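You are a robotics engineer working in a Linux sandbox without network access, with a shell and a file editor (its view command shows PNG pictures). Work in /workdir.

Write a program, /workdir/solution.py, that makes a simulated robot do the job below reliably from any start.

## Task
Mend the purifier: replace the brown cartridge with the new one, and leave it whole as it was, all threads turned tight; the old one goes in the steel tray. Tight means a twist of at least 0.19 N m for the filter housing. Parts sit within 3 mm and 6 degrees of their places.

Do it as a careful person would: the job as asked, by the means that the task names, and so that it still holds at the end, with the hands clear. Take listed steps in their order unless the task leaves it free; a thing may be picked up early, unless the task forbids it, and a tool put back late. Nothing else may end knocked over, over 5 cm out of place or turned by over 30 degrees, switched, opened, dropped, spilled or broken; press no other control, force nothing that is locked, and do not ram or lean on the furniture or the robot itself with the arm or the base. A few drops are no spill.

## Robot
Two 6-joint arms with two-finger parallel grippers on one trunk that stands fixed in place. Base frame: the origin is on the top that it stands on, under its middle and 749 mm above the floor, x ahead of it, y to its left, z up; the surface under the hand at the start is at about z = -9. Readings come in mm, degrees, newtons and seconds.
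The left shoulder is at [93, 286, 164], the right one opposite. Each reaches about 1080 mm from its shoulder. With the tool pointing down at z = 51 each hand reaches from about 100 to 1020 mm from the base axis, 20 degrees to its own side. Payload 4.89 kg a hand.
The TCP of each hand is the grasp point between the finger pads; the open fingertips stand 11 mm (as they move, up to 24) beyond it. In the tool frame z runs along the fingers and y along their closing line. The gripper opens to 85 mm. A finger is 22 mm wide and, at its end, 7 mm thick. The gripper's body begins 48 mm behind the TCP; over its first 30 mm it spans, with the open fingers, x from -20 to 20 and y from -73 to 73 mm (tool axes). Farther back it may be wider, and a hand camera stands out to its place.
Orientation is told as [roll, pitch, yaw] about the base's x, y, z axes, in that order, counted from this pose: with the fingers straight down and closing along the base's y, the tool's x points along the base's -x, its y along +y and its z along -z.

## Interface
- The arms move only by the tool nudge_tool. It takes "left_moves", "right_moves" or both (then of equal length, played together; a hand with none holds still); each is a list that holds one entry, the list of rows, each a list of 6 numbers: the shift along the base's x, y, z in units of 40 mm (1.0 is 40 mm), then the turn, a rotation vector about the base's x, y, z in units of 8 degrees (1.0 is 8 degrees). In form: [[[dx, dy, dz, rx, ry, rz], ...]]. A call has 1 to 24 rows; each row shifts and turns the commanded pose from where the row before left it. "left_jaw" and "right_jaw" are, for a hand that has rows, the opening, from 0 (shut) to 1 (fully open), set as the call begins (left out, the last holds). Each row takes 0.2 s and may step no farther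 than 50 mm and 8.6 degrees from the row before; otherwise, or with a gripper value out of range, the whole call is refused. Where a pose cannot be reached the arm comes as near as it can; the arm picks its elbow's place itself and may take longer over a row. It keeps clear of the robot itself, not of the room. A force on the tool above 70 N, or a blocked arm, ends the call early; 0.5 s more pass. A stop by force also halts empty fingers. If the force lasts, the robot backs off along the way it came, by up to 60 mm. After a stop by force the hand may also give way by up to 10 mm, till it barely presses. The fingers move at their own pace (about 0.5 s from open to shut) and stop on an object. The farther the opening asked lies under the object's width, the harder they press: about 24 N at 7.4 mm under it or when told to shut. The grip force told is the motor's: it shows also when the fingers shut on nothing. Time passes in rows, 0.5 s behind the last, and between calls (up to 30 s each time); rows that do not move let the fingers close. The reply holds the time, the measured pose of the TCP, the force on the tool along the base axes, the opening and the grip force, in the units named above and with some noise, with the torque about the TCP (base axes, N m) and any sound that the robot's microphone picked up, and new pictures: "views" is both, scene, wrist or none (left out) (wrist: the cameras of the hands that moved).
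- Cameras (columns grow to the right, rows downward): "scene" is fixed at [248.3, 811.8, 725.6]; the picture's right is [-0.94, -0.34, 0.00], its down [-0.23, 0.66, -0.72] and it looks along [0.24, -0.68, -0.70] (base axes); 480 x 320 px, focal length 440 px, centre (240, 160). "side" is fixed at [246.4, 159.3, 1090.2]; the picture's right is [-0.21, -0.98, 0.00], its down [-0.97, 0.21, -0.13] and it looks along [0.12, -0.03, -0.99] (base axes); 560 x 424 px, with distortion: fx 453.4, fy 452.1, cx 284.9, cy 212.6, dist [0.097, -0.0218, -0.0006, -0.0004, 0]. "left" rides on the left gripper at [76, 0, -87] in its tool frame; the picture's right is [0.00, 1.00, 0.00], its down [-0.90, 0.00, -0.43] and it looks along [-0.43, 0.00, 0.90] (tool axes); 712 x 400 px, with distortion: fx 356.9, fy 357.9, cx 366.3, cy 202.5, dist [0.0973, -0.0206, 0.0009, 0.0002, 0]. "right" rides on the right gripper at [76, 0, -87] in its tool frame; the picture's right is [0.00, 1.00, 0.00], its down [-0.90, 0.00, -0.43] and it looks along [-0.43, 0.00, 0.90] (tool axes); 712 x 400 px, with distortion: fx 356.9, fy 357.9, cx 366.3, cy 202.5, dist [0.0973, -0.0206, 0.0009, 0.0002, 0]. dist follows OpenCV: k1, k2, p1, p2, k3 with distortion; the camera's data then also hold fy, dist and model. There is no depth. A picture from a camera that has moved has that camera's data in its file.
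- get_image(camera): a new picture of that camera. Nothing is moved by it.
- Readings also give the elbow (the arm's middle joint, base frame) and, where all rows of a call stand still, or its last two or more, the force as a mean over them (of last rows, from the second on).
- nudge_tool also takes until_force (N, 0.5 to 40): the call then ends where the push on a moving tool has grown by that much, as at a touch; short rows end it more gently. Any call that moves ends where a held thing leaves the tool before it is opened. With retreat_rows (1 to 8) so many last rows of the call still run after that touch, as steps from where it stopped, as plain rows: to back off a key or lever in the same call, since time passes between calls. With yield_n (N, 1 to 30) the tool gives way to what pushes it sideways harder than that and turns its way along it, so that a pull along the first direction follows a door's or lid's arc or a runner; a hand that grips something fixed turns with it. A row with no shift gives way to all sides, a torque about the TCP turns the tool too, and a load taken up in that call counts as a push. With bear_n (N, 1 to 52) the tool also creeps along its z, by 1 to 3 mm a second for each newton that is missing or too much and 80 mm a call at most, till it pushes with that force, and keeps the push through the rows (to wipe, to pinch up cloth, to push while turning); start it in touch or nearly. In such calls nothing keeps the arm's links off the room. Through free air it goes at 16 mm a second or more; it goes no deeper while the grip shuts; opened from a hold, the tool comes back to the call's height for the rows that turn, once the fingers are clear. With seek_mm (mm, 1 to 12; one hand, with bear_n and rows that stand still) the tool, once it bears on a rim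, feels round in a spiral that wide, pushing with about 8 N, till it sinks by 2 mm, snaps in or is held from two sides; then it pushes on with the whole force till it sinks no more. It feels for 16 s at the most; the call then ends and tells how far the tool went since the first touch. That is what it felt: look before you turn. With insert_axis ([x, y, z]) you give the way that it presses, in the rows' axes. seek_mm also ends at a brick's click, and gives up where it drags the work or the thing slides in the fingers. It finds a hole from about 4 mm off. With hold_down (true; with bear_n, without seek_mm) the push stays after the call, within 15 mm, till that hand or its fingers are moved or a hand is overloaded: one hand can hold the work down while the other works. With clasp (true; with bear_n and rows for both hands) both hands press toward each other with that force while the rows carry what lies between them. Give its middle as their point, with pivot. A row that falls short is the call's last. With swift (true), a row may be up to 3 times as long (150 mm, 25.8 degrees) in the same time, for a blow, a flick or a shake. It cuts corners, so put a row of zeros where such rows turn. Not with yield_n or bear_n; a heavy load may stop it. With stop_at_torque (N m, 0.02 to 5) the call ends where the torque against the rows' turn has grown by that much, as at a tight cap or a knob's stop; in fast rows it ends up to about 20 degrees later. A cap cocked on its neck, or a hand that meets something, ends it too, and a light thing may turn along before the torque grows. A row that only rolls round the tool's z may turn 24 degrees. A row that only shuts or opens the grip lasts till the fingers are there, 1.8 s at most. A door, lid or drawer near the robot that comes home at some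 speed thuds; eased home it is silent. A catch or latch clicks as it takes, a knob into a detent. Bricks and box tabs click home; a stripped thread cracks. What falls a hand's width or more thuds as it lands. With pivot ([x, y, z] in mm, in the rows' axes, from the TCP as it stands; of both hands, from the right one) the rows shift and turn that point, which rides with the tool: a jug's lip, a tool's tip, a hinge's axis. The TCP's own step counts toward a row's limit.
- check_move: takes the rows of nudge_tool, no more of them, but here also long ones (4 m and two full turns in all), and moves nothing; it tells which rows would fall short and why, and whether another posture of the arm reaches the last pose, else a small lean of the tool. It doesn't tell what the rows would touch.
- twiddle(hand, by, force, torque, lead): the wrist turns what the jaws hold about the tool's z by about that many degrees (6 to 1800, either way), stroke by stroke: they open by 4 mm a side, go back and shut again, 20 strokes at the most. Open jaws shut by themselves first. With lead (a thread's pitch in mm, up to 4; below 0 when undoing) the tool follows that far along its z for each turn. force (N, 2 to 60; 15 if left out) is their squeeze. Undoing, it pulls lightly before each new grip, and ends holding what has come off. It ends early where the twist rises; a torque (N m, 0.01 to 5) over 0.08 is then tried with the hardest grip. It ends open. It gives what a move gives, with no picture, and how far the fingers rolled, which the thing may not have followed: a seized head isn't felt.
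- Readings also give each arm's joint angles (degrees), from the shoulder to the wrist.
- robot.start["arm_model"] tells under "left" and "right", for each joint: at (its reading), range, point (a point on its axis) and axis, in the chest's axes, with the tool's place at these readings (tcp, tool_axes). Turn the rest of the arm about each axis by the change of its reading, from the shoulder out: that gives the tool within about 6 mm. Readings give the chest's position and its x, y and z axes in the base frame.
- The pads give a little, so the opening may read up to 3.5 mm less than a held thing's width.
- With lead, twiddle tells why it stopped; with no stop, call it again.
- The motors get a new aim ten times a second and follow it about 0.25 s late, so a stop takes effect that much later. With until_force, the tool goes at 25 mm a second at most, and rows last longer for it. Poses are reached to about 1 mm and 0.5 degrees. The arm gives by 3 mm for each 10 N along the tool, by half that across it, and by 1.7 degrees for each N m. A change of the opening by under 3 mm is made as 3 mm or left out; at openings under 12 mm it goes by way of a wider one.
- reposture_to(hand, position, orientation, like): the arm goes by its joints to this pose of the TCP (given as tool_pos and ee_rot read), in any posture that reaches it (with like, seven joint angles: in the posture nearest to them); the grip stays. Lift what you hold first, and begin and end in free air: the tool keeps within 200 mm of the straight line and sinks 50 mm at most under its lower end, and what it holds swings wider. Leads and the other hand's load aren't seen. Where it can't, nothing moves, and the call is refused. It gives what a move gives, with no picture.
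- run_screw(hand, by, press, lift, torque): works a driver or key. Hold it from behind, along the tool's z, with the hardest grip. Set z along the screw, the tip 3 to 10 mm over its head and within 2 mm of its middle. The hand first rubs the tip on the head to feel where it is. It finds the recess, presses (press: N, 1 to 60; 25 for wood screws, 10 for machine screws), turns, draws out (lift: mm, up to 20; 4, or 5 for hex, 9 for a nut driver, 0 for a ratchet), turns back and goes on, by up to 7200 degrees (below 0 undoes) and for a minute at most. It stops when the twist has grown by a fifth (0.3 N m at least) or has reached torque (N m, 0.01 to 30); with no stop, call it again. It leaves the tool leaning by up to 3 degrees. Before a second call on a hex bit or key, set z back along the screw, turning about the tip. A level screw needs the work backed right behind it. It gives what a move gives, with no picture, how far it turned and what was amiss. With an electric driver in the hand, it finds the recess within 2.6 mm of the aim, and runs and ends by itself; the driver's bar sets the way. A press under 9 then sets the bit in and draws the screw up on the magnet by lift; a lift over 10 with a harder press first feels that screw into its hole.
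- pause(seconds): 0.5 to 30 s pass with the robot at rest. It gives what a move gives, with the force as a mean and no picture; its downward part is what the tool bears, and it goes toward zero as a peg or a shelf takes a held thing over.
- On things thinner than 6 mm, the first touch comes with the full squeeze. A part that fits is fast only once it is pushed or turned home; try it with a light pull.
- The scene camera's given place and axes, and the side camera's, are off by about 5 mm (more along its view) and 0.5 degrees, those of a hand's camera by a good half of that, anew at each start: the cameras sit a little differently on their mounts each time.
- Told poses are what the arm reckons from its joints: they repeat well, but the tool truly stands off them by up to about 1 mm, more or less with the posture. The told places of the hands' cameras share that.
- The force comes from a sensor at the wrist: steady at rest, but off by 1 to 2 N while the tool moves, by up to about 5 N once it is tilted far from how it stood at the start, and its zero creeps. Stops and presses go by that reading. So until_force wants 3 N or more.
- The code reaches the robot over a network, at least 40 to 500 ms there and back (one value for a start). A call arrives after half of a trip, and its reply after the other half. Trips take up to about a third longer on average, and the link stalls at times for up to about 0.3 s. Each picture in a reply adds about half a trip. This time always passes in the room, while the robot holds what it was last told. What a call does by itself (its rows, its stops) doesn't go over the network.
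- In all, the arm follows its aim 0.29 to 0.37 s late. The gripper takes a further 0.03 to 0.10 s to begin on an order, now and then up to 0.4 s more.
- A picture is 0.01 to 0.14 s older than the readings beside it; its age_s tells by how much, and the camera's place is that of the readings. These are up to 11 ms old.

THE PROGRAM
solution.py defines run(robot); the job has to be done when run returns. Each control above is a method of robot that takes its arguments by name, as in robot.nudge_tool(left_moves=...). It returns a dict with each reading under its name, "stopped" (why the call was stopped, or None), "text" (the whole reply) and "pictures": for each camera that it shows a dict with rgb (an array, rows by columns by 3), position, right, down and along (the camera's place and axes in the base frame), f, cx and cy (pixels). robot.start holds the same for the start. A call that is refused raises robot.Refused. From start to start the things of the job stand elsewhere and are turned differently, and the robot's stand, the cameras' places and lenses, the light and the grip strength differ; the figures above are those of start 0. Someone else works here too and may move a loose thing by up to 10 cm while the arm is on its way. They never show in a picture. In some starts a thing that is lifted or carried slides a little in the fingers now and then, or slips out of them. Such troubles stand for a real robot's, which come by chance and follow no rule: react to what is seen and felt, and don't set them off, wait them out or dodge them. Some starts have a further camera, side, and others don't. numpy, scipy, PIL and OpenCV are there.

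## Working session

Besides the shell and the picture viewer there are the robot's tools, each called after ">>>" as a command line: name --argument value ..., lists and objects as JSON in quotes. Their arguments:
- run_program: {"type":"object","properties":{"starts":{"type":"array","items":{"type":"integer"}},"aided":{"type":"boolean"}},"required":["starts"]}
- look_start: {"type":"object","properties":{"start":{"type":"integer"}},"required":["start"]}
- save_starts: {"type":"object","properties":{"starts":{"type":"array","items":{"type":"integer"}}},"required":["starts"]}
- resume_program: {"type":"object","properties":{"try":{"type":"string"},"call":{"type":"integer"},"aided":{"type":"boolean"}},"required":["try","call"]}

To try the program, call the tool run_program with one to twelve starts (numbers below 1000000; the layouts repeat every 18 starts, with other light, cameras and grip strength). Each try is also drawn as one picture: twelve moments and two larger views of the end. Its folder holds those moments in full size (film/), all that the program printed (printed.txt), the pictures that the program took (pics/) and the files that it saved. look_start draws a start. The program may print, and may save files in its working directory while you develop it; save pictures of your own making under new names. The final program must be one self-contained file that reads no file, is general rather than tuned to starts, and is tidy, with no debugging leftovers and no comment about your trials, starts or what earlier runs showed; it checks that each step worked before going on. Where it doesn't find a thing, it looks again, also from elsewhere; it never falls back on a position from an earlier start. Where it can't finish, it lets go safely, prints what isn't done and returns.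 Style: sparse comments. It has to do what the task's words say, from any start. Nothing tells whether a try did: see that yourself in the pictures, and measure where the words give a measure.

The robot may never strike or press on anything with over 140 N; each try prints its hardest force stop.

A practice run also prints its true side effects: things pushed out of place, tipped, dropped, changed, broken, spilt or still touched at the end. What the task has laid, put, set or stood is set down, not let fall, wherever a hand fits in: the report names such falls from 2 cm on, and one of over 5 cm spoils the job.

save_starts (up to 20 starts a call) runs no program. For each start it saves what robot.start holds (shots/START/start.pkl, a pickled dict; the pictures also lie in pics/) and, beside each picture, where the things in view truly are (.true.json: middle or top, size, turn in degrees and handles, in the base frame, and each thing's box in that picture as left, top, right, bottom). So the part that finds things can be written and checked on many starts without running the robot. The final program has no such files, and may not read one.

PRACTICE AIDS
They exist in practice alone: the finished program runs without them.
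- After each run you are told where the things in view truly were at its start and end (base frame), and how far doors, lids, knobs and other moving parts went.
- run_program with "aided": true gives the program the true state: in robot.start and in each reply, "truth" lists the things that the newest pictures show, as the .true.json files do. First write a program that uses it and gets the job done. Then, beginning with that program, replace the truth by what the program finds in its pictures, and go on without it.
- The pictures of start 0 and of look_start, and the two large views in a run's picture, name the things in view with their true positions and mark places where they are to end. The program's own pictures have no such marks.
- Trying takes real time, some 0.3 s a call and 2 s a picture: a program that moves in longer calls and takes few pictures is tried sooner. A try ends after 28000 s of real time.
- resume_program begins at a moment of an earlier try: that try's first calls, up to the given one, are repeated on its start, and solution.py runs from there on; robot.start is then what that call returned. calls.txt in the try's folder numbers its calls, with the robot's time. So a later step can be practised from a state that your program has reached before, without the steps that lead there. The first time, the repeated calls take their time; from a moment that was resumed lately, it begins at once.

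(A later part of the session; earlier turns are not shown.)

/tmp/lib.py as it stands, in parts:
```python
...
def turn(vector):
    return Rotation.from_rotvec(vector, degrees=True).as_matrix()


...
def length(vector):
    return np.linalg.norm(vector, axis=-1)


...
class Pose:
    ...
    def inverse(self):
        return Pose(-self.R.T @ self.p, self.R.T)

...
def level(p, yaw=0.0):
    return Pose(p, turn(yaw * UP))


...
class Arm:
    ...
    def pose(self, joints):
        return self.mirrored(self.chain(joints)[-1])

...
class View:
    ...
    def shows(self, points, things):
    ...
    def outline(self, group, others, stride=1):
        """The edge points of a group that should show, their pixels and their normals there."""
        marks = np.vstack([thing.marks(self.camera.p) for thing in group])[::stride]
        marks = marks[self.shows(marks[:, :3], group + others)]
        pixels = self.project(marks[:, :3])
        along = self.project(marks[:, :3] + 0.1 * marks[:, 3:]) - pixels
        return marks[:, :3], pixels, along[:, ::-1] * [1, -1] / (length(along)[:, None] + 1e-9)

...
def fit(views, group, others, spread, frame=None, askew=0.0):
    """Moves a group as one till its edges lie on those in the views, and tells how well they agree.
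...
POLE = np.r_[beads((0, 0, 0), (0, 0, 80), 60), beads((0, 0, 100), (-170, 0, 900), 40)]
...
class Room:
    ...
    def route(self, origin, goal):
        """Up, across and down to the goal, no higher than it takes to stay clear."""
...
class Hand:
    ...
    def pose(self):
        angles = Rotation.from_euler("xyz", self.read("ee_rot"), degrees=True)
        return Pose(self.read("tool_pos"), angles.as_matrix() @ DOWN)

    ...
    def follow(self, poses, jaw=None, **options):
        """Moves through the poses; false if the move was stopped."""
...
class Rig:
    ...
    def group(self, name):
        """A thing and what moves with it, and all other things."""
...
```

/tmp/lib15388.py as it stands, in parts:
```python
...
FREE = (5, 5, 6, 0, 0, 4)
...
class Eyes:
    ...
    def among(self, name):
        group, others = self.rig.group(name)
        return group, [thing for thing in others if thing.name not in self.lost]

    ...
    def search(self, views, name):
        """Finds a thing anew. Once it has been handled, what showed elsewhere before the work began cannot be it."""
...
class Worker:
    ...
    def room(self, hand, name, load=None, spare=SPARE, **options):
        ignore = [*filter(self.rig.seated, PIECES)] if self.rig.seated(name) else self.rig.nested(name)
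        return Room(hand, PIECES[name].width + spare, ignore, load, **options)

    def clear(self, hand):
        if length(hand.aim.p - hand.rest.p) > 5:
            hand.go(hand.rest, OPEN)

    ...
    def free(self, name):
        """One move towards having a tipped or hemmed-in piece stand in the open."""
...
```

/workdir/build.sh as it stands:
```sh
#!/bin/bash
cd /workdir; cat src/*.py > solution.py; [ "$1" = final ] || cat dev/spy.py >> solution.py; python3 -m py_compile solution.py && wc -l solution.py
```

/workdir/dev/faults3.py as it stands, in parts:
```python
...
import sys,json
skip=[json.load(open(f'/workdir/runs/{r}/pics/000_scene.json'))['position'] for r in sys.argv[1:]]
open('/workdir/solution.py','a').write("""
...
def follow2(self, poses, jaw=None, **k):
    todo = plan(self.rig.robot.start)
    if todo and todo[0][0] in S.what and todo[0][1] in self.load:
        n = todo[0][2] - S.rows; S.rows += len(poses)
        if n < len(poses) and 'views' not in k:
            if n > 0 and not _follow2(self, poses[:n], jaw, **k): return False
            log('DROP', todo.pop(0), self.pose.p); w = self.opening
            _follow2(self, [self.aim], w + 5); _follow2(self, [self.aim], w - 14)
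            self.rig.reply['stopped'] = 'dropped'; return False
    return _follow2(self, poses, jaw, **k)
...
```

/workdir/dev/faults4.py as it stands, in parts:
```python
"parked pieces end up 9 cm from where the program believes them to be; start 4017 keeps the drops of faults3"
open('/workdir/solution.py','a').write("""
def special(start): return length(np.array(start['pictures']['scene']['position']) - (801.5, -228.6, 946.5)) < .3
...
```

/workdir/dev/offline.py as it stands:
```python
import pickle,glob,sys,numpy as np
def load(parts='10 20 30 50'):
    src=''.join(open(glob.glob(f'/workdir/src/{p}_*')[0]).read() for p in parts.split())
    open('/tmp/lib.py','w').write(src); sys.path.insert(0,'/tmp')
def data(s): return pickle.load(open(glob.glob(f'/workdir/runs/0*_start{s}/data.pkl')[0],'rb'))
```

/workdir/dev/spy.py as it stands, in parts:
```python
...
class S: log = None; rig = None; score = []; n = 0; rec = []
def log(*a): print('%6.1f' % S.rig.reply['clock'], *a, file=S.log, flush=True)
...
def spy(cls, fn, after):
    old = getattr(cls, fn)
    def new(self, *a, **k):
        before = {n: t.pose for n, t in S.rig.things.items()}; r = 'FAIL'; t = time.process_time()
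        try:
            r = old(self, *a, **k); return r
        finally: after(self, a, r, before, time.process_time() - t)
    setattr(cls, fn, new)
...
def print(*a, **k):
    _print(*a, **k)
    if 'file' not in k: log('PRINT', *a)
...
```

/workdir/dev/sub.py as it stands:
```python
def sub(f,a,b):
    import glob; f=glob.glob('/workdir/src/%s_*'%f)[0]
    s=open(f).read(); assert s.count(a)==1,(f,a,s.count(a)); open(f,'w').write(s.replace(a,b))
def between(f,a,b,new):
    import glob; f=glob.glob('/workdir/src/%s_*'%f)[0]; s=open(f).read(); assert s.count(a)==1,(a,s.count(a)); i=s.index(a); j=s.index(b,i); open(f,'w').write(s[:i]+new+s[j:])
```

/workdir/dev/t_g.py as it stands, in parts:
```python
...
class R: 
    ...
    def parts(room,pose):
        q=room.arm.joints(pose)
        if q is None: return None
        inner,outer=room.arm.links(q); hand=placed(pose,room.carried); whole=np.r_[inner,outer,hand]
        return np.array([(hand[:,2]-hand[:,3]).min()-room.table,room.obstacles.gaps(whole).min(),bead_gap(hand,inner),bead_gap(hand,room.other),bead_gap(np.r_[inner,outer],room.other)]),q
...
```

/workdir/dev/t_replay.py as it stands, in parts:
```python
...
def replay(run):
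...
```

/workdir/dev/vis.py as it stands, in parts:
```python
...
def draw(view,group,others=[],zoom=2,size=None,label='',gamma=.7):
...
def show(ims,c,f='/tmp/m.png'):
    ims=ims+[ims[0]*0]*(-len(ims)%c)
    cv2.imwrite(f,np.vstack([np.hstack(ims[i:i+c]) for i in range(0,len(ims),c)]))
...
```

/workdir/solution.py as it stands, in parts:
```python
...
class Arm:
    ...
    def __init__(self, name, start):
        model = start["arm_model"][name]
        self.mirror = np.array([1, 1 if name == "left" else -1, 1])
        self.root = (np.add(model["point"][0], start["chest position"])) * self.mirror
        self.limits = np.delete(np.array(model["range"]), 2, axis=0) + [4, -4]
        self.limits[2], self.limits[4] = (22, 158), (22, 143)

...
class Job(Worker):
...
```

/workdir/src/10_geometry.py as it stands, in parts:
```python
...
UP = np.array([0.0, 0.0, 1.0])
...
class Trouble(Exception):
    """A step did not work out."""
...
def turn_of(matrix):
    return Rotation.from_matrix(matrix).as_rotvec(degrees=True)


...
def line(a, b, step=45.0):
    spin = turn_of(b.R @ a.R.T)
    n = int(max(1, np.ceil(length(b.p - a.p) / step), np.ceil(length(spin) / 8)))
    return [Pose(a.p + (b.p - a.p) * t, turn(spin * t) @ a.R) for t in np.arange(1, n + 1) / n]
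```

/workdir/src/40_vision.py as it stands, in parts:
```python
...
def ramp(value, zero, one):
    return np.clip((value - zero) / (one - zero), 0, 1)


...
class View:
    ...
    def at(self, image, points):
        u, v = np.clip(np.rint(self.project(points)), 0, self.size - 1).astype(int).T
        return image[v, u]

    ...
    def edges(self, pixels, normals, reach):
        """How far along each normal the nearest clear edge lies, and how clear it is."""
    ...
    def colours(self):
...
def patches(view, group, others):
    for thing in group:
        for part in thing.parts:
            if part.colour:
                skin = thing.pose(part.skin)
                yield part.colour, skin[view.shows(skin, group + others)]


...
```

View /tmp/m.png

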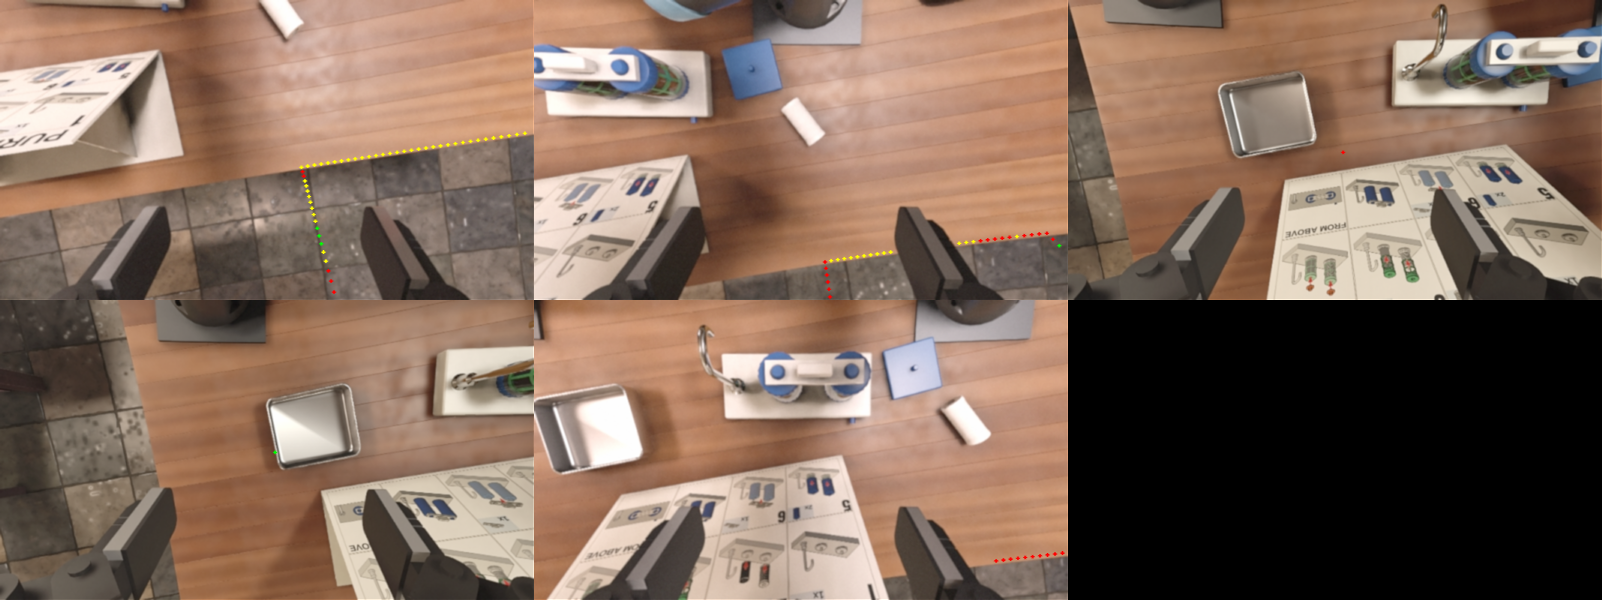

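```bash
cd /workdir/dev && grep -h -E "blocked|off its goal|fell short" ../runs/0{41,42,46,51,52,53,54}_*/printed.txt | sort | uniq -c; cat > t_leaf.py <<'E'
"candidates of the first survey, before and after calibration"
from t_replay import *
bf=LIB.best_fit; C=[]
def best(views,group,others,poses,spread,*a,**k):
    r=bf(views,group,others,poses,spread,*a,**k); F=sys._getframe(1)
    if F.f_code.co_name=='search':
        t=group[0]; e=F.f_locals['self']; sh=np.array([v.shows(t.pose(t.corners),[]) for v in views])
        C.append(dict(name=t.name,cal=e.calibrated,score=r,c=t.centre,cover=sh.any(0).mean(),times=sh.mean(1).sum(),n=sum(len(v.outline(group,others)[0]) for v in views),off=length((G[-1]-t.centre)[:,:2]).min()))
    return r
LIB.best_fit=best; G=[]; gr=Eyes.ground
def ground(s,*a): G.append(gr(s,*a)); return G[-1]
Eyes.ground=ground
for run_ in sys.argv[1:]:
    C.clear(); t=time.time(); j=replay(run_); t1=time.time(); j.eyes.lost.add('leaflet'); j.eyes.search(j.seen[:5],'leaflet')
    pickle.dump((C,{n:t.centre for n,t in j.things.items()}),open(f'/tmp/leaf/{run_}.pkl','wb')); print(run_,round(t1-t),round(time.time()-t1),flush=True)
E
mkdir -p /tmp/leaf; R=$(ls ../runs | grep -E '^0(41|46|51|55)_start' | sort -r); (python3 t_leaf.py $(echo "$R" | awk 'NR%2') > /tmp/a.txt 2>&1 & sleep 5; python3 t_leaf.py $(echo "$R" | awk 'NR%2==0') > /tmp/b.txt 2>&1; wait); tail -n 2 /tmp/a.txt /tmp/b.txt
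```

```text
Still running in the background as job /tmp/bash_jobs.1000/07d5a020979c (pid 15409).
```

```bash
cd /workdir && sed -n 103,175p src/20_things.py; sed -n 20,40p runs/055_start5005/calls.txt | cut -c1-220; cat /tmp/a.txt
```

```text
class Thing:
    def __init__(self, name, pose):
        self.name, self.pose, self.parts = name, pose, SHAPES[name]
        self.corners = corners = np.vstack([part.corners[::12] for part in self.parts])
        self.middle = (corners.min(axis=0) + corners.max(axis=0)) / 2
        self.radius = length(corners - self.middle).max()
        self.beads = np.r_[np.c_[corners, np.full(len(corners), 2.0)],
                           [np.r_[part.centre, part.half.min()] for part in self.parts]]
        self.hulls = np.array([(part.corners @ FACES.T).max(axis=0) - 0.7 for part in self.parts if part.solid])

    @property
    def centre(self):
        return self.pose(self.middle)

    def near(self, places, reach):
        """How many of the places lie within reach of its middle."""
        return sum(length(self.centre - place) < reach for place in places)

    def tipped(self, tilt):
        """Its pose on level ground when tipped about its x, with its middle over the origin."""
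        pose = Pose(R=turn([tilt, 0, 0]))
        lowest = pose(self.corners)[:, 2].min() if tilt and self.name in PIECES else 0
        return pose + -np.r_[pose(self.middle)[:2], lowest]

    def marks(self, eye):
        eye = self.pose.inverse()(eye)
        marks = np.vstack([edge for part in self.parts for edge in part.marks(eye)])
        return np.c_[self.pose(marks[:, :3]), marks[:, 3:] @ self.pose.R.T]

    def hides(self, points, eye):
        inverse = self.pose.inverse()
        start = inverse(points) @ FACES.T
        slope = (inverse(eye) @ FACES.T - start + 1e-9)[:, None]
        cut = (self.hulls - start[:, None]) / slope
        return np.any(np.where(slope < 0, cut, 0).max(axis=2) < np.where(slope > 0, cut, 1).min(axis=2), axis=1)


def put(group, pose):
    """Brings the first thing of a group to a pose, and the rest along with it."""
    change = pose * group[0].pose.inverse()
    for thing in group[1:]:
        thing.pose = change * thing.pose
    group[0].pose = pose


class Obstacles:
    def __init__(self, things):
        pairs = [(thing.pose, part) for thing in things for part in thing.parts]
        self.centre = np.array([pose(part.centre) for pose, part in pairs]).reshape(-1, 1, 3)
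        self.axes = np.array([pose.R for pose, _ in pairs]).reshape(-1, 3, 3)
        self.half = np.array([part.half for _, part in pairs]).reshape(-1, 1, 3)
        self.corner = np.array([part.corner for _, part in pairs]).reshape(-1, 1)

    def gaps(self, spheres):
        d = np.abs((spheres[:, :3] - self.centre) @ self.axes) - self.half
        flat = length(np.maximum(d[..., :2] + self.corner[..., None], 0)) - self.corner
        distance = np.hypot(np.maximum(flat, 0), np.maximum(d[..., 2], 0))
        return distance.min(axis=0, initial=1e3) - spheres[:, 3]
20 100.7 s nudge_tool
21 100.8 s check_move
22 105.1 s nudge_tool
23 106.0 s nudge_tool
24 107.1 s nudge_tool
25 110.6 s nudge_tool
26 111.5 s nudge_tool
27 112.5 s nudge_tool
28 113.7 s nudge_tool
29 117.2 s nudge_tool
30 121.8 s nudge_tool
31 123.4 s nudge_tool
32 124.8 s nudge_tool
33 126.0 s nudge_tool
34 127.0 s nudge_tool
35 128.2 s nudge_tool
36 129.2 s nudge_tool
37 130.2 s nudge_tool
38 131.5 s nudge_tool
39 132.5 s nudge_tool
40 133.5 s nudge_tool
055_start5020 73 20
055_start5017 94 23
055_start5015 82 20
055_start5012 94 22
055_start5007 76 19
```

```bash
cd /workdir/dev && python3 - <<'E'
from sub import sub,between
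sub(10,'''    """A step did not work out."""
''','''    """A step did not work out."""


class Blocked(Trouble):
    """An arm met something on a way that seemed free."""
''')
sub(50,'''        path = room.route(self.aim, goal)
        if path is None:
            self.failed.append(goal)''','''        origin, path = self.aim, room.route(self.aim, goal)
        if path is None:
            self.failed.append(goal)''')
sub(50,'''            self.aim = self.pose
            raise Trouble(self.rig.reply["stopped"] or f"the {self.name} hand ended off its goal")
''','''            why, self.aim = self.rig.reply["stopped"] or f"the {self.name} hand ended off its goal", self.pose
            if "left the tool" in why:
                raise Trouble(why)
            self.failed.append(goal)
            self.rig.barred.append(np.r_[goal.p, 50])
            self.retrace([origin] + path)
            raise Blocked(why)

    def retrace(self, path):
        """Goes back along the part of a path that it has passed."""
        passed = np.argmin([length(pose.p - self.aim.p) + length(turn_of(pose.R.T @ self.aim.R)) for pose in path])
        nearest, *rest = path[:max(passed, 1)][::-1]
        self.follow(line(self.aim, nearest) + rest)
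''')
sub(50,'self.things, self.table = {}, -5.0','self.things, self.table, self.barred = {}, -5.0, []')
sub(60,'''    def lose(self, name, why):
        self.lost.add("cage" if name == "stopper" else name)
        if name not in self.handled:
            self.misses[name] = self.misses[name][-2:] + [self.things[name].centre]
''','''    def doubt(self, name):
        self.lost.add("cage" if name == "stopper" else name)
        if name not in self.handled:
            self.misses[name] = self.misses[name][-2:] + [self.things[name].centre]

    def lose(self, name, why):
        self.doubt(name)
''')
sub(70,'''        gaps += [length(points + 100 * UP - sphere[:3]) - sphere[3] for sphere in (*self.reserved, *POLE)]
''','''        spheres = *self.reserved, *self.rig.barred, *POLE
        gaps += [length(points + 100 * UP - sphere[:3]) - sphere[3] for sphere in spheres]
''')
sub(70,'''                print(f"Trying to {what}: {trouble}")
''','''                print(f"Trying to {what}: {trouble}")
                if isinstance(trouble, Blocked):
                    if len(self.rig.barred) >= BLOCKS:
                        break
                    self.eyes.doubt("leaflet")
''')
sub(70,'ATTEMPTS = 10\n','ATTEMPTS, BLOCKS = 10, 3\n')
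E
sed -i "s/self.rig.reply\['stopped'\] = 'dropped'/self.rig.reply['stopped'] = 'dropped, left the tool'/" faults2.py faults3.py; grep -n -A8 "^def line" ../src/10_geometry.py; grep -h "left the" ../runs/*/printed.txt | sed 's/.*: stopped/stopped/; s/row [0-9]*//' | sort | uniq -c
```

```text
84:def line(a, b, step=45.0):
85-    spin = turn_of(b.R @ a.R.T)
86-    n = int(max(1, np.ceil(length(b.p - a.p) / step), np.ceil(length(spin) / 8)))
87-    return [Pose(a.p + (b.p - a.p) * t, turn(spin * t) @ a.R) for t in np.arange(1, n + 1) / n]
88-
     11 stopped in  (left hand): the held thing left the tool; the commanded pose is now the measured one
```

```bash
sleep 570; wc -l /tmp/a.txt /tmp/b.txt
```

```text
 16 /tmp/a.txt
 16 /tmp/b.txt
 32 total
```

```bash
cd /workdir/dev; for i in $(seq 50); do [ -f /tmp/bash_jobs.1000/07d5a020979c/rc ] && break; sleep 10; done; cat /tmp/bash_jobs.1000/07d5a020979c/stdout; cat > t_leaf2.py <<'E'
import pickle,glob,numpy as np
L=np.linalg.norm
rows=[];cov={}
for f in sorted(glob.glob('/tmp/leaf/*.pkl'),key=lambda f:int(f[-8:-4])%18):
    C,T=pickle.load(open(f,'rb')); st=int(f[-8:-4]); out=[]
    for n,cal in (('purifier',False),('leaflet',False),('leaflet',True),('tray',True),('stand',True),('new',True)):
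        c=[x for x in C if x['name']==n and x['cal']==cal]; t=max((x for x in c if L(x['c']-T[n])<30),key=lambda x:x['score'],default=None); b=max((x for x in c if L(x['c']-T[n])>70),key=lambda x:x['score'])
        if t: cov.setdefault(n,[]).append(t['cover'])
        if n=='leaflet': out.append('%.2f c%.2f n%d / %.2f c%.2f n%d'%(t['score'],t['cover'],t['n'],b['score'],b['cover'],b['n']) if not cal else '%.2f/%.2f'%(t['score'],b['score']))
        elif n=='purifier': out.append('P %.2f/%.2f'%(max(x['score'] for x in c if L(x['c']-T[n])<70),b['score']))
        elif t['score']-b['score']<.13: out.append('%s %.2f/%.2f c%.2f off%d'%(n,t['score'],b['score'],b['cover'],b['off']))
    print(st%18,st,*out,sep=' | ')
print({n:round(min(v),2) for n,v in cov.items()})
E
python3 t_leaf2.py
```

```text
==> /tmp/a.txt <==
041_start1010 89 24
041_start1008 97 24

==> /tmp/b.txt <==
041_start1011 79 24
041_start1009 96 26
0 | 1008 | P 0.79/0.07 | 0.71 c0.47 n168 / 0.56 c0.68 n179 | 0.82/0.62
0 | 5004 | P 0.88/0.35 | 0.83 c0.65 n179 / 0.61 c0.70 n182 | 0.80/0.62
0 | 3006 | P 0.86/0.09 | 0.85 c0.50 n172 / 0.63 c0.68 n176 | 0.84/0.62
1 | 1009 | P 0.65/0.27 | 0.68 c0.85 n255 / 0.39 c0.70 n199 | 0.80/0.61
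1 | 5005 | P 0.64/0.10 | 0.61 c0.85 n252 / 0.64 c0.50 n87 | 0.73/0.63
1 | 3007 | P 0.79/0.31 | 0.84 c0.85 n245 / 0.61 c0.50 n82 | 0.85/0.62
2 | 3008 | P 0.80/0.41 | 0.81 c0.60 n201 / 0.56 c0.82 n195 | 0.84/0.44
2 | 5006 | P 0.75/0.39 | 0.87 c0.60 n199 / 0.63 c0.68 n184 | 0.81/0.48
2 | 1010 | P 0.69/0.35 | 0.68 c0.60 n199 / 0.40 c0.82 n194 | 0.85/0.47
3 | 3009 | P 0.87/0.09 | 0.81 c0.78 n215 / 0.69 c0.57 n186 | 0.76/0.69
3 | 5007 | P 0.77/0.13 | 0.60 c0.57 n181 / 0.60 c0.78 n209 | 0.73/0.68
3 | 2001 | P 0.86/0.07 | 0.80 c0.78 n203 / 0.69 c0.55 n184 | 0.69/0.61
3 | 1011 | P 0.87/0.11 | 0.81 c0.78 n216 / 0.71 c0.57 n189 | 0.74/0.59
4 | 1012 | P 0.79/0.01 | 0.70 c0.65 n202 / 0.57 c0.55 n166 | 0.79/0.63
4 | 3010 | P 0.83/0.10 | 0.83 c0.65 n198 / 0.64 c0.53 n169 | 0.81/0.65
4 | 2002 | P 0.87/0.02 | 0.85 c0.65 n197 / 0.67 c0.53 n169 | 0.84/0.65
5 | 3011 | P 0.63/0.07 | 0.70 c0.55 n212 / 0.48 c0.75 n195 | 0.82/0.65
5 | 2003 | P 0.79/0.06 | 0.82 c0.55 n216 / 0.67 c0.75 n197 | 0.82/0.66
5 | 1013 | P 0.84/0.06 | 0.82 c0.55 n215 / 0.67 c0.75 n201 | 0.82/0.66
6 | 2004 | P 0.63/0.05 | 0.66 c0.72 n217 / 0.31 c0.53 n211 | 0.79/0.29 | new 0.75/0.70 c1.00 off35
6 | 5010 | P 0.88/0.03 | 0.81 c0.72 n215 / 0.36 c0.53 n195 | 0.80/0.36 | new 0.78/0.70 c1.00 off34
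6 | 3012 | P 0.87/0.03 | 0.84 c0.72 n209 / 0.58 c0.72 n156 | 0.81/0.30
6 | 1014 | P 0.70/0.04 | 0.73 c0.72 n214 / 0.32 c0.50 n198 | 0.77/0.62 | new 0.73/0.70 c1.00 off24
7 | 3013 | P 0.88/0.41 | 0.80 c0.85 n266 / 0.67 c0.79 n210 | 0.87/0.62
7 | 2005 | P 0.88/0.03 | 0.82 c0.85 n267 / 0.71 c0.82 n218 | 0.90/0.66 | tray 0.61/0.55 c0.78 off57
8 | 1016 | P 0.85/0.01 | 0.88 c0.57 n204 / 0.55 c0.70 n185 | 0.84/0.62
8 | 2006 | P 0.76/0.01 | 0.77 c0.57 n196 / 0.46 c0.70 n178 | 0.83/0.59
8 | 5012 | P 0.83/0.01 | 0.83 c0.62 n204 / 0.57 c0.72 n184 | 0.85/0.63
9 | 3015 | P 0.65/0.16 | 0.78 c0.82 n225 / 0.61 c0.65 n212 | 0.87/0.67 | tray 0.60/0.49 c0.75 off79
9 | 2007 | P 0.69/0.06 | 0.69 c0.82 n224 / 0.53 c0.65 n220 | 0.86/0.65
9 | 1017 | P 0.87/0.11 | 0.87 c0.82 n226 / 0.67 c0.65 n224 | 0.86/0.67
10 | 5014 | P 0.77/0.37 | 0.83 c0.78 n190 / 0.68 c0.55 n168 | 0.79/0.62
10 | 1018 | P 0.75/0.06 | 0.71 c0.78 n195 / 0.56 c0.56 n171 | 0.82/0.58
10 | 2008 | P 0.83/0.28 | 0.77 c0.75 n190 / 0.73 c0.60 n167 | 0.72/0.59
11 | 5015 | P 0.87/0.10 | 0.85 c0.85 n239 / 0.67 c0.72 n218 | 0.89/0.67
11 | 2009 | P 0.88/0.07 | 0.88 c0.82 n237 / 0.68 c0.70 n213 | 0.86/0.61
12 | 2010 | P 0.86/0.41 | 0.87 c0.56 n187 / 0.62 c0.45 n162 | 0.86/0.53
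12 | 5016 | P 0.74/0.28 | 0.80 c0.55 n185 / 0.64 c0.55 n163 | 0.86/0.56
13 | 5017 | P 0.85/0.41 | 0.76 c0.72 n197 / 0.62 c0.68 n207 | 0.85/0.61
13 | 2011 | P 0.85/0.44 | 0.79 c0.72 n191 / 0.62 c0.57 n202 | 0.85/0.61
14 | 5018 | P 0.74/0.05 | 0.62 c0.57 n207 / 0.49 c0.78 n201 | 0.87/0.61
14 | 2012 | P 0.81/0.11 | 0.85 c0.56 n219 / 0.60 c0.72 n191 | 0.80/0.55
15 | 3003 | P 0.84/0.08 | 0.89 c0.68 n199 / 0.51 c0.53 n186 | 0.89/0.50
16 | 3004 | P 0.80/0.42 | 0.67 c0.72 n203 / 0.48 c0.72 n211 | 0.82/0.64
16 | 5020 | P 0.86/0.41 | 0.90 c0.72 n215 / 0.63 c0.72 n223 | 0.89/0.61
17 | 1025 | P 0.84/0.09 | 0.86 c0.55 n184 / 0.57 c0.75 n187 | 0.83/0.45
17 | 3005 | P 0.85/0.04 | 0.86 c0.57 n185 / 0.59 c0.78 n208 | 0.77/0.57
{'purifier': np.float64(0.9), 'leaflet': np.float64(0.48), 'tray': np.float64(0.88), 'stand': np.float64(1.0), 'new': np.float64(1.0)}
```

```bash
cd /workdir/dev && cat > t_leaf3.py <<'E'
import pickle,glob,numpy as np
L=np.linalg.norm
for f in sorted(glob.glob('/tmp/leaf/*.pkl'),key=lambda f:int(f[-8:-4])%18):
    st=int(f[-8:-4])
    if st%18 not in (3,10): continue
    C,T=pickle.load(open(f,'rb'))
    for cal in (False,True):
        c=sorted([x for x in C if x['name']=='leaflet' and x['cal']==cal],key=lambda x:-x['score']); k=[]
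        for x in c:
            if all(L(x['c']-y['c'])>15 for y in k): k.append(x)
        print(st,cal,*['%.2f (%d,%d)'%(x['score'],*x['c'][:2]) for x in k[:4]])
E
python3 t_leaf3.py; cat > t_leaf4.py <<'E'
from t_replay import *
class Stop(Exception): pass
se=Eyes.search
def search(s,views,name):
    if name=='leaflet': Stop.a=s,views; raise Stop
    se(s,views,name)
Eyes.search=search; ims=[]
for run,(x,y,yaw) in (('055_start5007',(569,184,-79)),('046_start2008',(591,186,-88))):
    try: replay(run)
    except Stop: e,views=Stop.a
    g,o=e.among('leaflet'); g[0].pose=level((x,y,e.rig.table),yaw)*Pose((0,-95,0),turn([60,0,0])); c=g[0].centre; print(c,fit(views,g,o,FREE),g[0].centre-c)
    ims+=[draw(views[i],g,o,zoom=.75) for i in (0,2,4)]
show(ims,3)
E
python3 t_leaf4.py
```

```text
3009 False 0.81 (612,191) 0.69 (632,83) 0.60 (625,118) 0.52 (585,392)
3009 True 0.76 (618,185) 0.69 (637,85) 0.52 (648,22) 0.40 (642,177)
5007 False 0.60 (635,85) 0.60 (615,190) 0.45 (601,294) 0.43 (631,100)
5007 True 0.73 (635,86) 0.68 (617,191) 0.56 (656,-14) 0.51 (633,107)
2001 False 0.80 (613,192) 0.69 (633,85) 0.65 (623,137) 0.57 (637,62)
2001 True 0.69 (618,185) 0.61 (637,85) 0.52 (534,431) 0.52 (627,137)
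1011 False 0.81 (612,192) 0.71 (632,86) 0.66 (621,145) 0.53 (592,300)
1011 True 0.74 (615,192) 0.59 (637,85) 0.49 (588,395) 0.46 (597,297)
5014 False 0.83 (638,190) 0.68 (642,82) 0.63 (640,141) 0.60 (641,100)
5014 True 0.79 (639,187) 0.62 (645,79) 0.56 (642,140) 0.51 (636,294)
1018 False 0.71 (637,186) 0.56 (642,78) 0.51 (633,296) 0.46 (640,116)
1018 True 0.82 (637,188) 0.58 (643,79) 0.49 (642,114) 0.45 (635,295)
2008 False 0.77 (637,187) 0.73 (642,79) 0.62 (640,131) 0.61 (640,113)
2008 True 0.72 (638,188) 0.59 (645,78) 0.49 (643,132) 0.45 (648,-23)
[617.1 193.3  90.9] 0.5909016126895875 [-1.7 -2.9  5.3]
[640.  187.7  96.5] 0.7545643249789894 [-2.1 -0.3  4.5]
```

View /tmp/m.png

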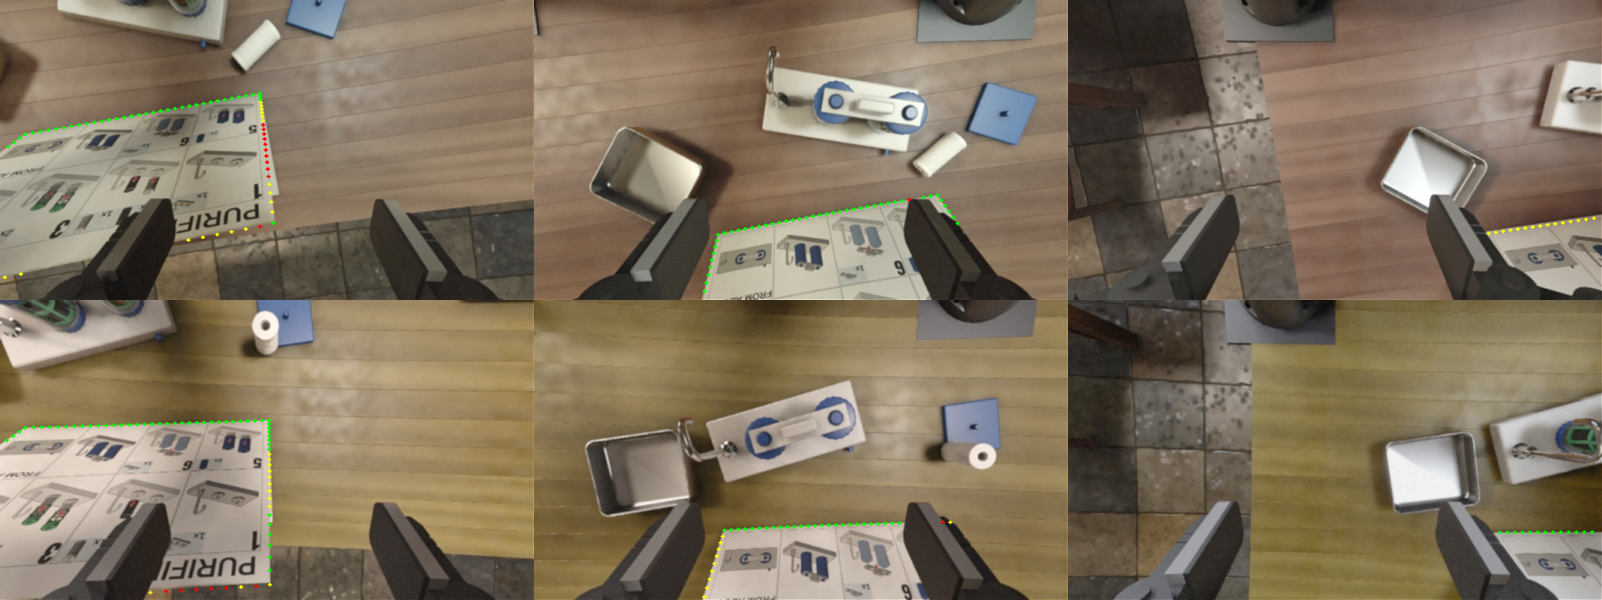

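```bash
cd /workdir/dev && grep -c "def matches" ../src/40_vision.py; python3 - <<'E'
from sub import sub,between
between(40,'def agreement(','def patches(','''def matches(views, group, others):
    """The edge points of a group that should show, and how well each is borne out."""
    found = [(np.zeros((0, 3)), np.zeros(0))]
    for view in views:
        points, pixels, normals = view.outline(group, others)
        if len(points):
            offset, clear = view.edges(pixels, normals, 3)
            tolerance = 1.1 + 0.6 * view.focal[0] / length(points - view.camera.p)
            found.append((points, clear * (np.abs(offset) < tolerance)))
    return map(np.concatenate, zip(*found))


def agreement(views, group, others):
    """From 0 to 1, how well the views bear out the edges and colours of a group where it stands."""
    _, hits = matches(views, group, others)
    tints = [view.at(view.colours[colour], skin) for view in views for colour, skin in patches(view, group, others)]
    return hits.sum() / (len(hits) + 24) * ramp(np.concatenate([[0.5], *tints]).mean(), -0.2, 0.6)


def weaker_end(views, group, others):
    """How well the less clear end of a long thing shows. Its middle would fit any straight edge."""
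    points, hits = matches(views, group, others)
    along = group[0].pose.inverse()(points)[:, 0] / group[0].parts[0].half[0]
    return min(hits[end].sum() / (end.sum() + 8) for end in (along < -0.6, along > 0.6))


''')
sub(60,'''self.misses[name], 30)
''','''self.misses[name], 30)
                if name == "leaflet":
                    merit += weaker_end(views, group, others) - 0.25
''')
E
cat > t_leaf5.py <<'E'
"leaflet margins in the first survey"
from t_replay import *
TRUE={0:(586,60,-103),1:(493,6,-80),2:(571,52,-95),3:(569,184,-79),4:(553,-55,-86),5:(543,48,-114),6:(480,-138,-87),8:(558,-8,-106),9:(540,176,-83),10:(591,186,-88),11:(513,44,-85),12:(587,67,-84),13:(526,-123,-104),14:(552,27,-104),16:(536,83,-84),17:(586,74,-81)}
class Stop(Exception): pass
def cal(s,seen): Stop.e=s; raise Stop
Eyes.calibrate=cal; we=LIB.weaker_end; C=[]
def we2(v,g,o): r=we(v,g,o); s=agreement(v,g,o); C.append((s+r-.25,s,r,g[0].centre)); return r
LIB.weaker_end=we2
for run_ in sys.argv[1:]:
    C.clear(); k=int(run_[9:])%18
    try: replay(run_)
    except Stop: pass
    except Exception as e: print(k,run_,'EXC',repr(e),flush=True); continue
    c=Stop.e.things['leaflet'].centre; a=max(C,key=first); b=max((x for x in C if length(x[3]-c)>25),key=first)
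    err=length((level((*TRUE[k][:2],0),TRUE[k][2])((0,46,0))-c)[:2]) if k in TRUE else -1
    print(k,run_[9:],'err %d'%err,'%.2f (end %.2f) / %.2f'%(a[0],a[2],b[0]),flush=True)
E
R=$(ls ../runs | grep -E '^0(41|42|46|51|52|53|54|55)_start' | sort -r); (python3 t_leaf5.py $(echo "$R" | awk 'NR%2') > /tmp/a.txt 2>&1 & sleep 5; python3 t_leaf5.py $(echo "$R" | awk 'NR%2==0') > /tmp/b.txt 2>&1; wait); sort -n /tmp/a.txt /tmp/b.txt
```

```text
0
Still running in the background as job /tmp/bash_jobs.1000/040d2e7aafdf (pid 16300).
```

```bash
sort -n /tmp/a.txt /tmp/b.txt
```

```text
0 5004 err 2 1.33 (end 0.75) / 0.59
1 4015 err 1 0.92 (end 0.58) / 0.80
1 5005 err 1 0.96 (end 0.61) / 0.92
2 5006 err 0 1.45 (end 0.84) / 0.47
3 4017 err 3 1.12 (end 0.64) / 0.61
3 4017 err 4 1.14 (end 0.65) / 0.48
3 5007 err 2 0.91 (end 0.56) / 0.50
4 4018 err 8 1.31 (end 0.77) / 0.47
5 4019 err 2 1.13 (end 0.65) / 0.37
6 4020 err 1 1.16 (end 0.69) / 0.57
6 5010 err 2 1.28 (end 0.72) / 0.59
8 5012 err 1 1.26 (end 0.70) / 0.66
10 4024 err 1 1.15 (end 0.61) / 0.67
10 5014 err 3 1.28 (end 0.70) / 0.68
11 5015 err 1 1.35 (end 0.75) / 0.42
12 4026 err 1 1.38 (end 0.78) / 0.59
12 5016 err 0 1.20 (end 0.66) / 0.52
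13 4027 err 3 1.39 (end 0.78) / 0.58
13 5017 err 1 1.19 (end 0.68) / 0.61
14 4028 err 1 1.20 (end 0.70) / 0.30
14 5018 err 2 0.96 (end 0.59) / 0.40
16 4030 err 1 1.39 (end 0.78) / 0.59
16 5020 err 0 1.44 (end 0.79) / 0.66
17 4031 err 6 0.74 (end 0.34) / 0.46
```

```bash
kill -- -$(cat /tmp/bash_jobs.1000/040d2e7aafdf/pid); cd /workdir/dev && cat > t_leaf6.py <<'E'
"dumps the leaflet candidates of the first survey"
from t_replay import *
class Stop(Exception): pass
def cal(s,seen): raise Stop
Eyes.calibrate=cal; we=LIB.weaker_end; C=[]; G=[]; gr=Eyes.ground
def ground(s,*a): G.append(gr(s,*a)); return G[-1]
Eyes.ground=ground
def we2(v,g,o):
    p,h=matches(v,g,o); t=g[0]; P=t.pose; back=P.R[:,1]*[1,1,0]/length(P.R[:2,1])
    C.append(dict(s=agreement(v,g,o),local=P.inverse()(p),hits=h,c=t.centre,off=[length((G[-1]-P.p-d*back)[:,:2]).min() for d in (0,70,140)])); return we(v,g,o)
LIB.weaker_end=we2
for run_ in sys.argv[1:]:
    C.clear()
    try: replay(run_)
    except Stop: pass
    except Exception as e: print(run_,'EXC',repr(e),flush=True)
    pickle.dump(C,open(f'/tmp/leaf6/{run_}.pkl','wb'))
E
cat > t_leaf7.py <<'E'
import pickle,glob,numpy as np
L=np.linalg.norm
TRUE={0:(586,60,-103),1:(493,6,-80),2:(571,52,-95),3:(569,184,-79),4:(553,-55,-86),5:(543,48,-114),6:(480,-138,-87),8:(558,-8,-106),9:(540,176,-83),10:(591,186,-88),11:(513,44,-85),12:(587,67,-84),13:(526,-123,-104),14:(552,27,-104),16:(536,83,-84),17:(586,74,-81)}
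D={}
for f in glob.glob('/tmp/leaf6/*.pkl'):
    st=int(f.split('start')[1][:-4]); C=[c for c in pickle.load(open(f,'rb')) if c['c'][2]>-100]; k=st%18
    if k in TRUE: x,y,a=TRUE[k]; a=np.radians(a+90); t=np.array([x+46*np.cos(a),y+46*np.sin(a)])
    else: t=max(C,key=lambda c:c['s'])['c'][:2]
    for c in C: c['err']=L(c['c'][:2]-t)
    D[st]=C
print(len(D),'true off',np.max([max((c for c in C if c['err']<20),key=lambda c:c['s'])['off'] for C in D.values()],0).round(), 'n',min(len(max((c for c in C if c['err']<20),key=lambda c:c['s'])['hits']) for C in D.values()))
def end(c,lim,pr):
    a=c['local'][:,0]/210; return min(c['hits'][e].sum()/(e.sum()+pr) for e in (a<-lim,a>lim))
for lim,pr,w in ((.6,8,0),(.6,24,0),(.85,8,0),(.85,24,0),(.98,8,0),(.6,8,1),(.6,24,1),(.85,8,1)):
    m=lambda c:c['s']+end(c,lim,pr)-w*c['off'][1]/100
    R=[]
    for st,C in D.items():
        a=max(m(c) for c in C if c['err']<20); b=max((c for c in C if c['err']>25),key=m); R.append((a-m(b),st,a,m(b),b))
    R.sort(key=lambda r:r[0]); print(lim,pr,w,'min true %.2f max false %.2f'%(min(r[2] for r in R),max(r[3] for r in R)),*['%d %.2f/%.2f e%d off%d'%(r[1],r[2],r[3],r[4]['err'],r[4]['off'][1]) for r in R[:4]],sep=' | ')
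E
mkdir -p /tmp/leaf6; R=$(ls ../runs | grep -E '^0(41|42|46|51|52|53|54|55)_start' | sort -r); (python3 t_leaf6.py $(echo "$R" | awk 'NR%2') > /tmp/a.txt 2>&1 & sleep 5; python3 t_leaf6.py $(echo "$R" | awk 'NR%2==0') > /tmp/b.txt 2>&1; wait); cat /tmp/a.txt /tmp/b.txt; python3 t_leaf7.py
```

```text
Still running in the background as job /tmp/bash_jobs.1000/e46d3db44462 (pid 16359).
```

```bash
sleep 570; ls /tmp/leaf6 | wc -l
```

```text
45
```

```bash
for i in $(seq 56); do [ $(ls /tmp/leaf6 | wc -l) -ge 84 ] && break; sleep 10; done; cd /workdir/dev; cat /tmp/a.txt /tmp/b.txt; python3 t_leaf7.py
```

```text
62 true off [7. 6. 6.] n 172
0.6 | 8 | 0 | min true 0.99 max false 1.17 | 5005 1.21/1.17 e688 off31 | 4015 1.17/1.05 e694 off36 | 4031 0.99/0.71 e57 off3 | 3997 1.44/1.16 e682 off82
0.6 | 24 | 0 | min true 0.89 max false 0.98 | 4015 1.07/0.93 e694 off36 | 5005 1.14/0.97 e688 off31 | 4031 0.89/0.67 e57 off3 | 4005 1.10/0.78 e48 off5
0.85 | 8 | 0 | min true 0.99 max false 1.00 | 4015 1.16/0.92 e694 off36 | 4031 0.99/0.75 e42 off3 | 5005 1.23/0.97 e688 off31 | 3997 1.39/1.00 e682 off82
0.85 | 24 | 0 | min true 0.87 max false 0.83 | 4015 1.04/0.78 e694 off36 | 4031 0.87/0.59 e57 off3 | 5005 1.14/0.80 e688 off31 | 5007 0.99/0.60 e109 off2
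0.98 | 8 | 0 | min true 1.03 max false 0.98 | 4031 1.03/0.78 e42 off3 | 4015 1.15/0.81 e694 off36 | 5007 1.05/0.61 e109 off2 | 4005 1.17/0.73 e27 off2
0.6 | 8 | 1 | min true 0.95 max false 1.08 | 5005 1.18/0.99 e626 off0 | 4015 1.13/0.94 e592 off2 | 4031 0.95/0.70 e49 off0 | 3004 1.15/0.79 e35 off3
0.6 | 24 | 1 | min true 0.85 max false 0.92 | 4031 0.85/0.65 e49 off0 | 5005 1.10/0.88 e626 off0 | 4015 1.03/0.79 e592 off2 | 3004 0.99/0.64 e35 off3
0.85 | 8 | 1 | min true 0.95 max false 0.98 | 4031 0.95/0.72 e42 off3 | 4015 1.11/0.83 e592 off2 | 5005 1.20/0.86 e626 off0 | 5007 1.05/0.58 e109 off2
```

```bash
cd /workdir/dev && python3 - <<'E'
from sub import sub
sub(40,'(end.sum() + 8) for end in (along < -0.6, along > 0.6))','(end.sum() + 24) for end in (along < -0.85, along > 0.85))')
sub(60,'weaker_end(views, group, others) - 0.25','weaker_end(views, group, others) - 0.3')
E
for i in $(seq 50); do [ -f /tmp/bash_jobs.1000/e46d3db44462/rc ] && break; sleep 10; done; cat /tmp/a.txt /tmp/b.txt; python3 t_leaf7.py | sed -n '1p;5p'
cat > faults5.py <<'E'
"the leaflet is believed to be far away after the first survey, at all starts but those of the runs named"
import sys,json
skip=[json.load(open(f'/workdir/runs/{r}/pics/000_scene.json'))['position'] for r in sys.argv[1:]]
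open('/workdir/solution.py','a').write("""
_prepare5 = Job.prepare
def prepare5(self):
    log('LEAFLET', self.things['leaflet'].centre)
    if all(length(np.subtract(self.rig.robot.start['pictures']['scene']['position'], q)) > .3 for q in %r):
        self.things['leaflet'].pose += np.array([682, 687, 0]) - self.things['leaflet'].centre * [1, 1, 0]; log('WRONG LEAFLET')
    _prepare5(self)
Job.prepare = prepare5
spy(Hand, 'retrace', lambda s, a, r, b, t: log(' retrace', a[0][0].p, a[0][-1].p, s.pose.p, S.rig.reply['stopped'], r or ''))
"""%skip)
E
python3 t_fake.py 18 19; cd .. && ./build.sh && python3 dev/faults5.py 055_start5005 055_start5007 && python3 -m py_compile solution.py
```

```text
79 true off [7. 7. 7.] n 168
0.85 | 24 | 0 | min true 0.87 max false 0.83 | 4015 1.04/0.78 e694 off36 | 4031 0.87/0.59 e57 off3 | 1008 0.98/0.65 e27 off3 | 5005 1.14/0.80 e688 off31
0 271 6.3  l bar [220 190]  l housing [380 -40]  l cage [310 280]  l old [ 281 -192] ok 
1 307 6.4  l new [460 290]  l bar [370 440]  l housing [ 210 -100]  l cage [350 300]  l old [ 312 -238] ok 
1632 solution.py
```

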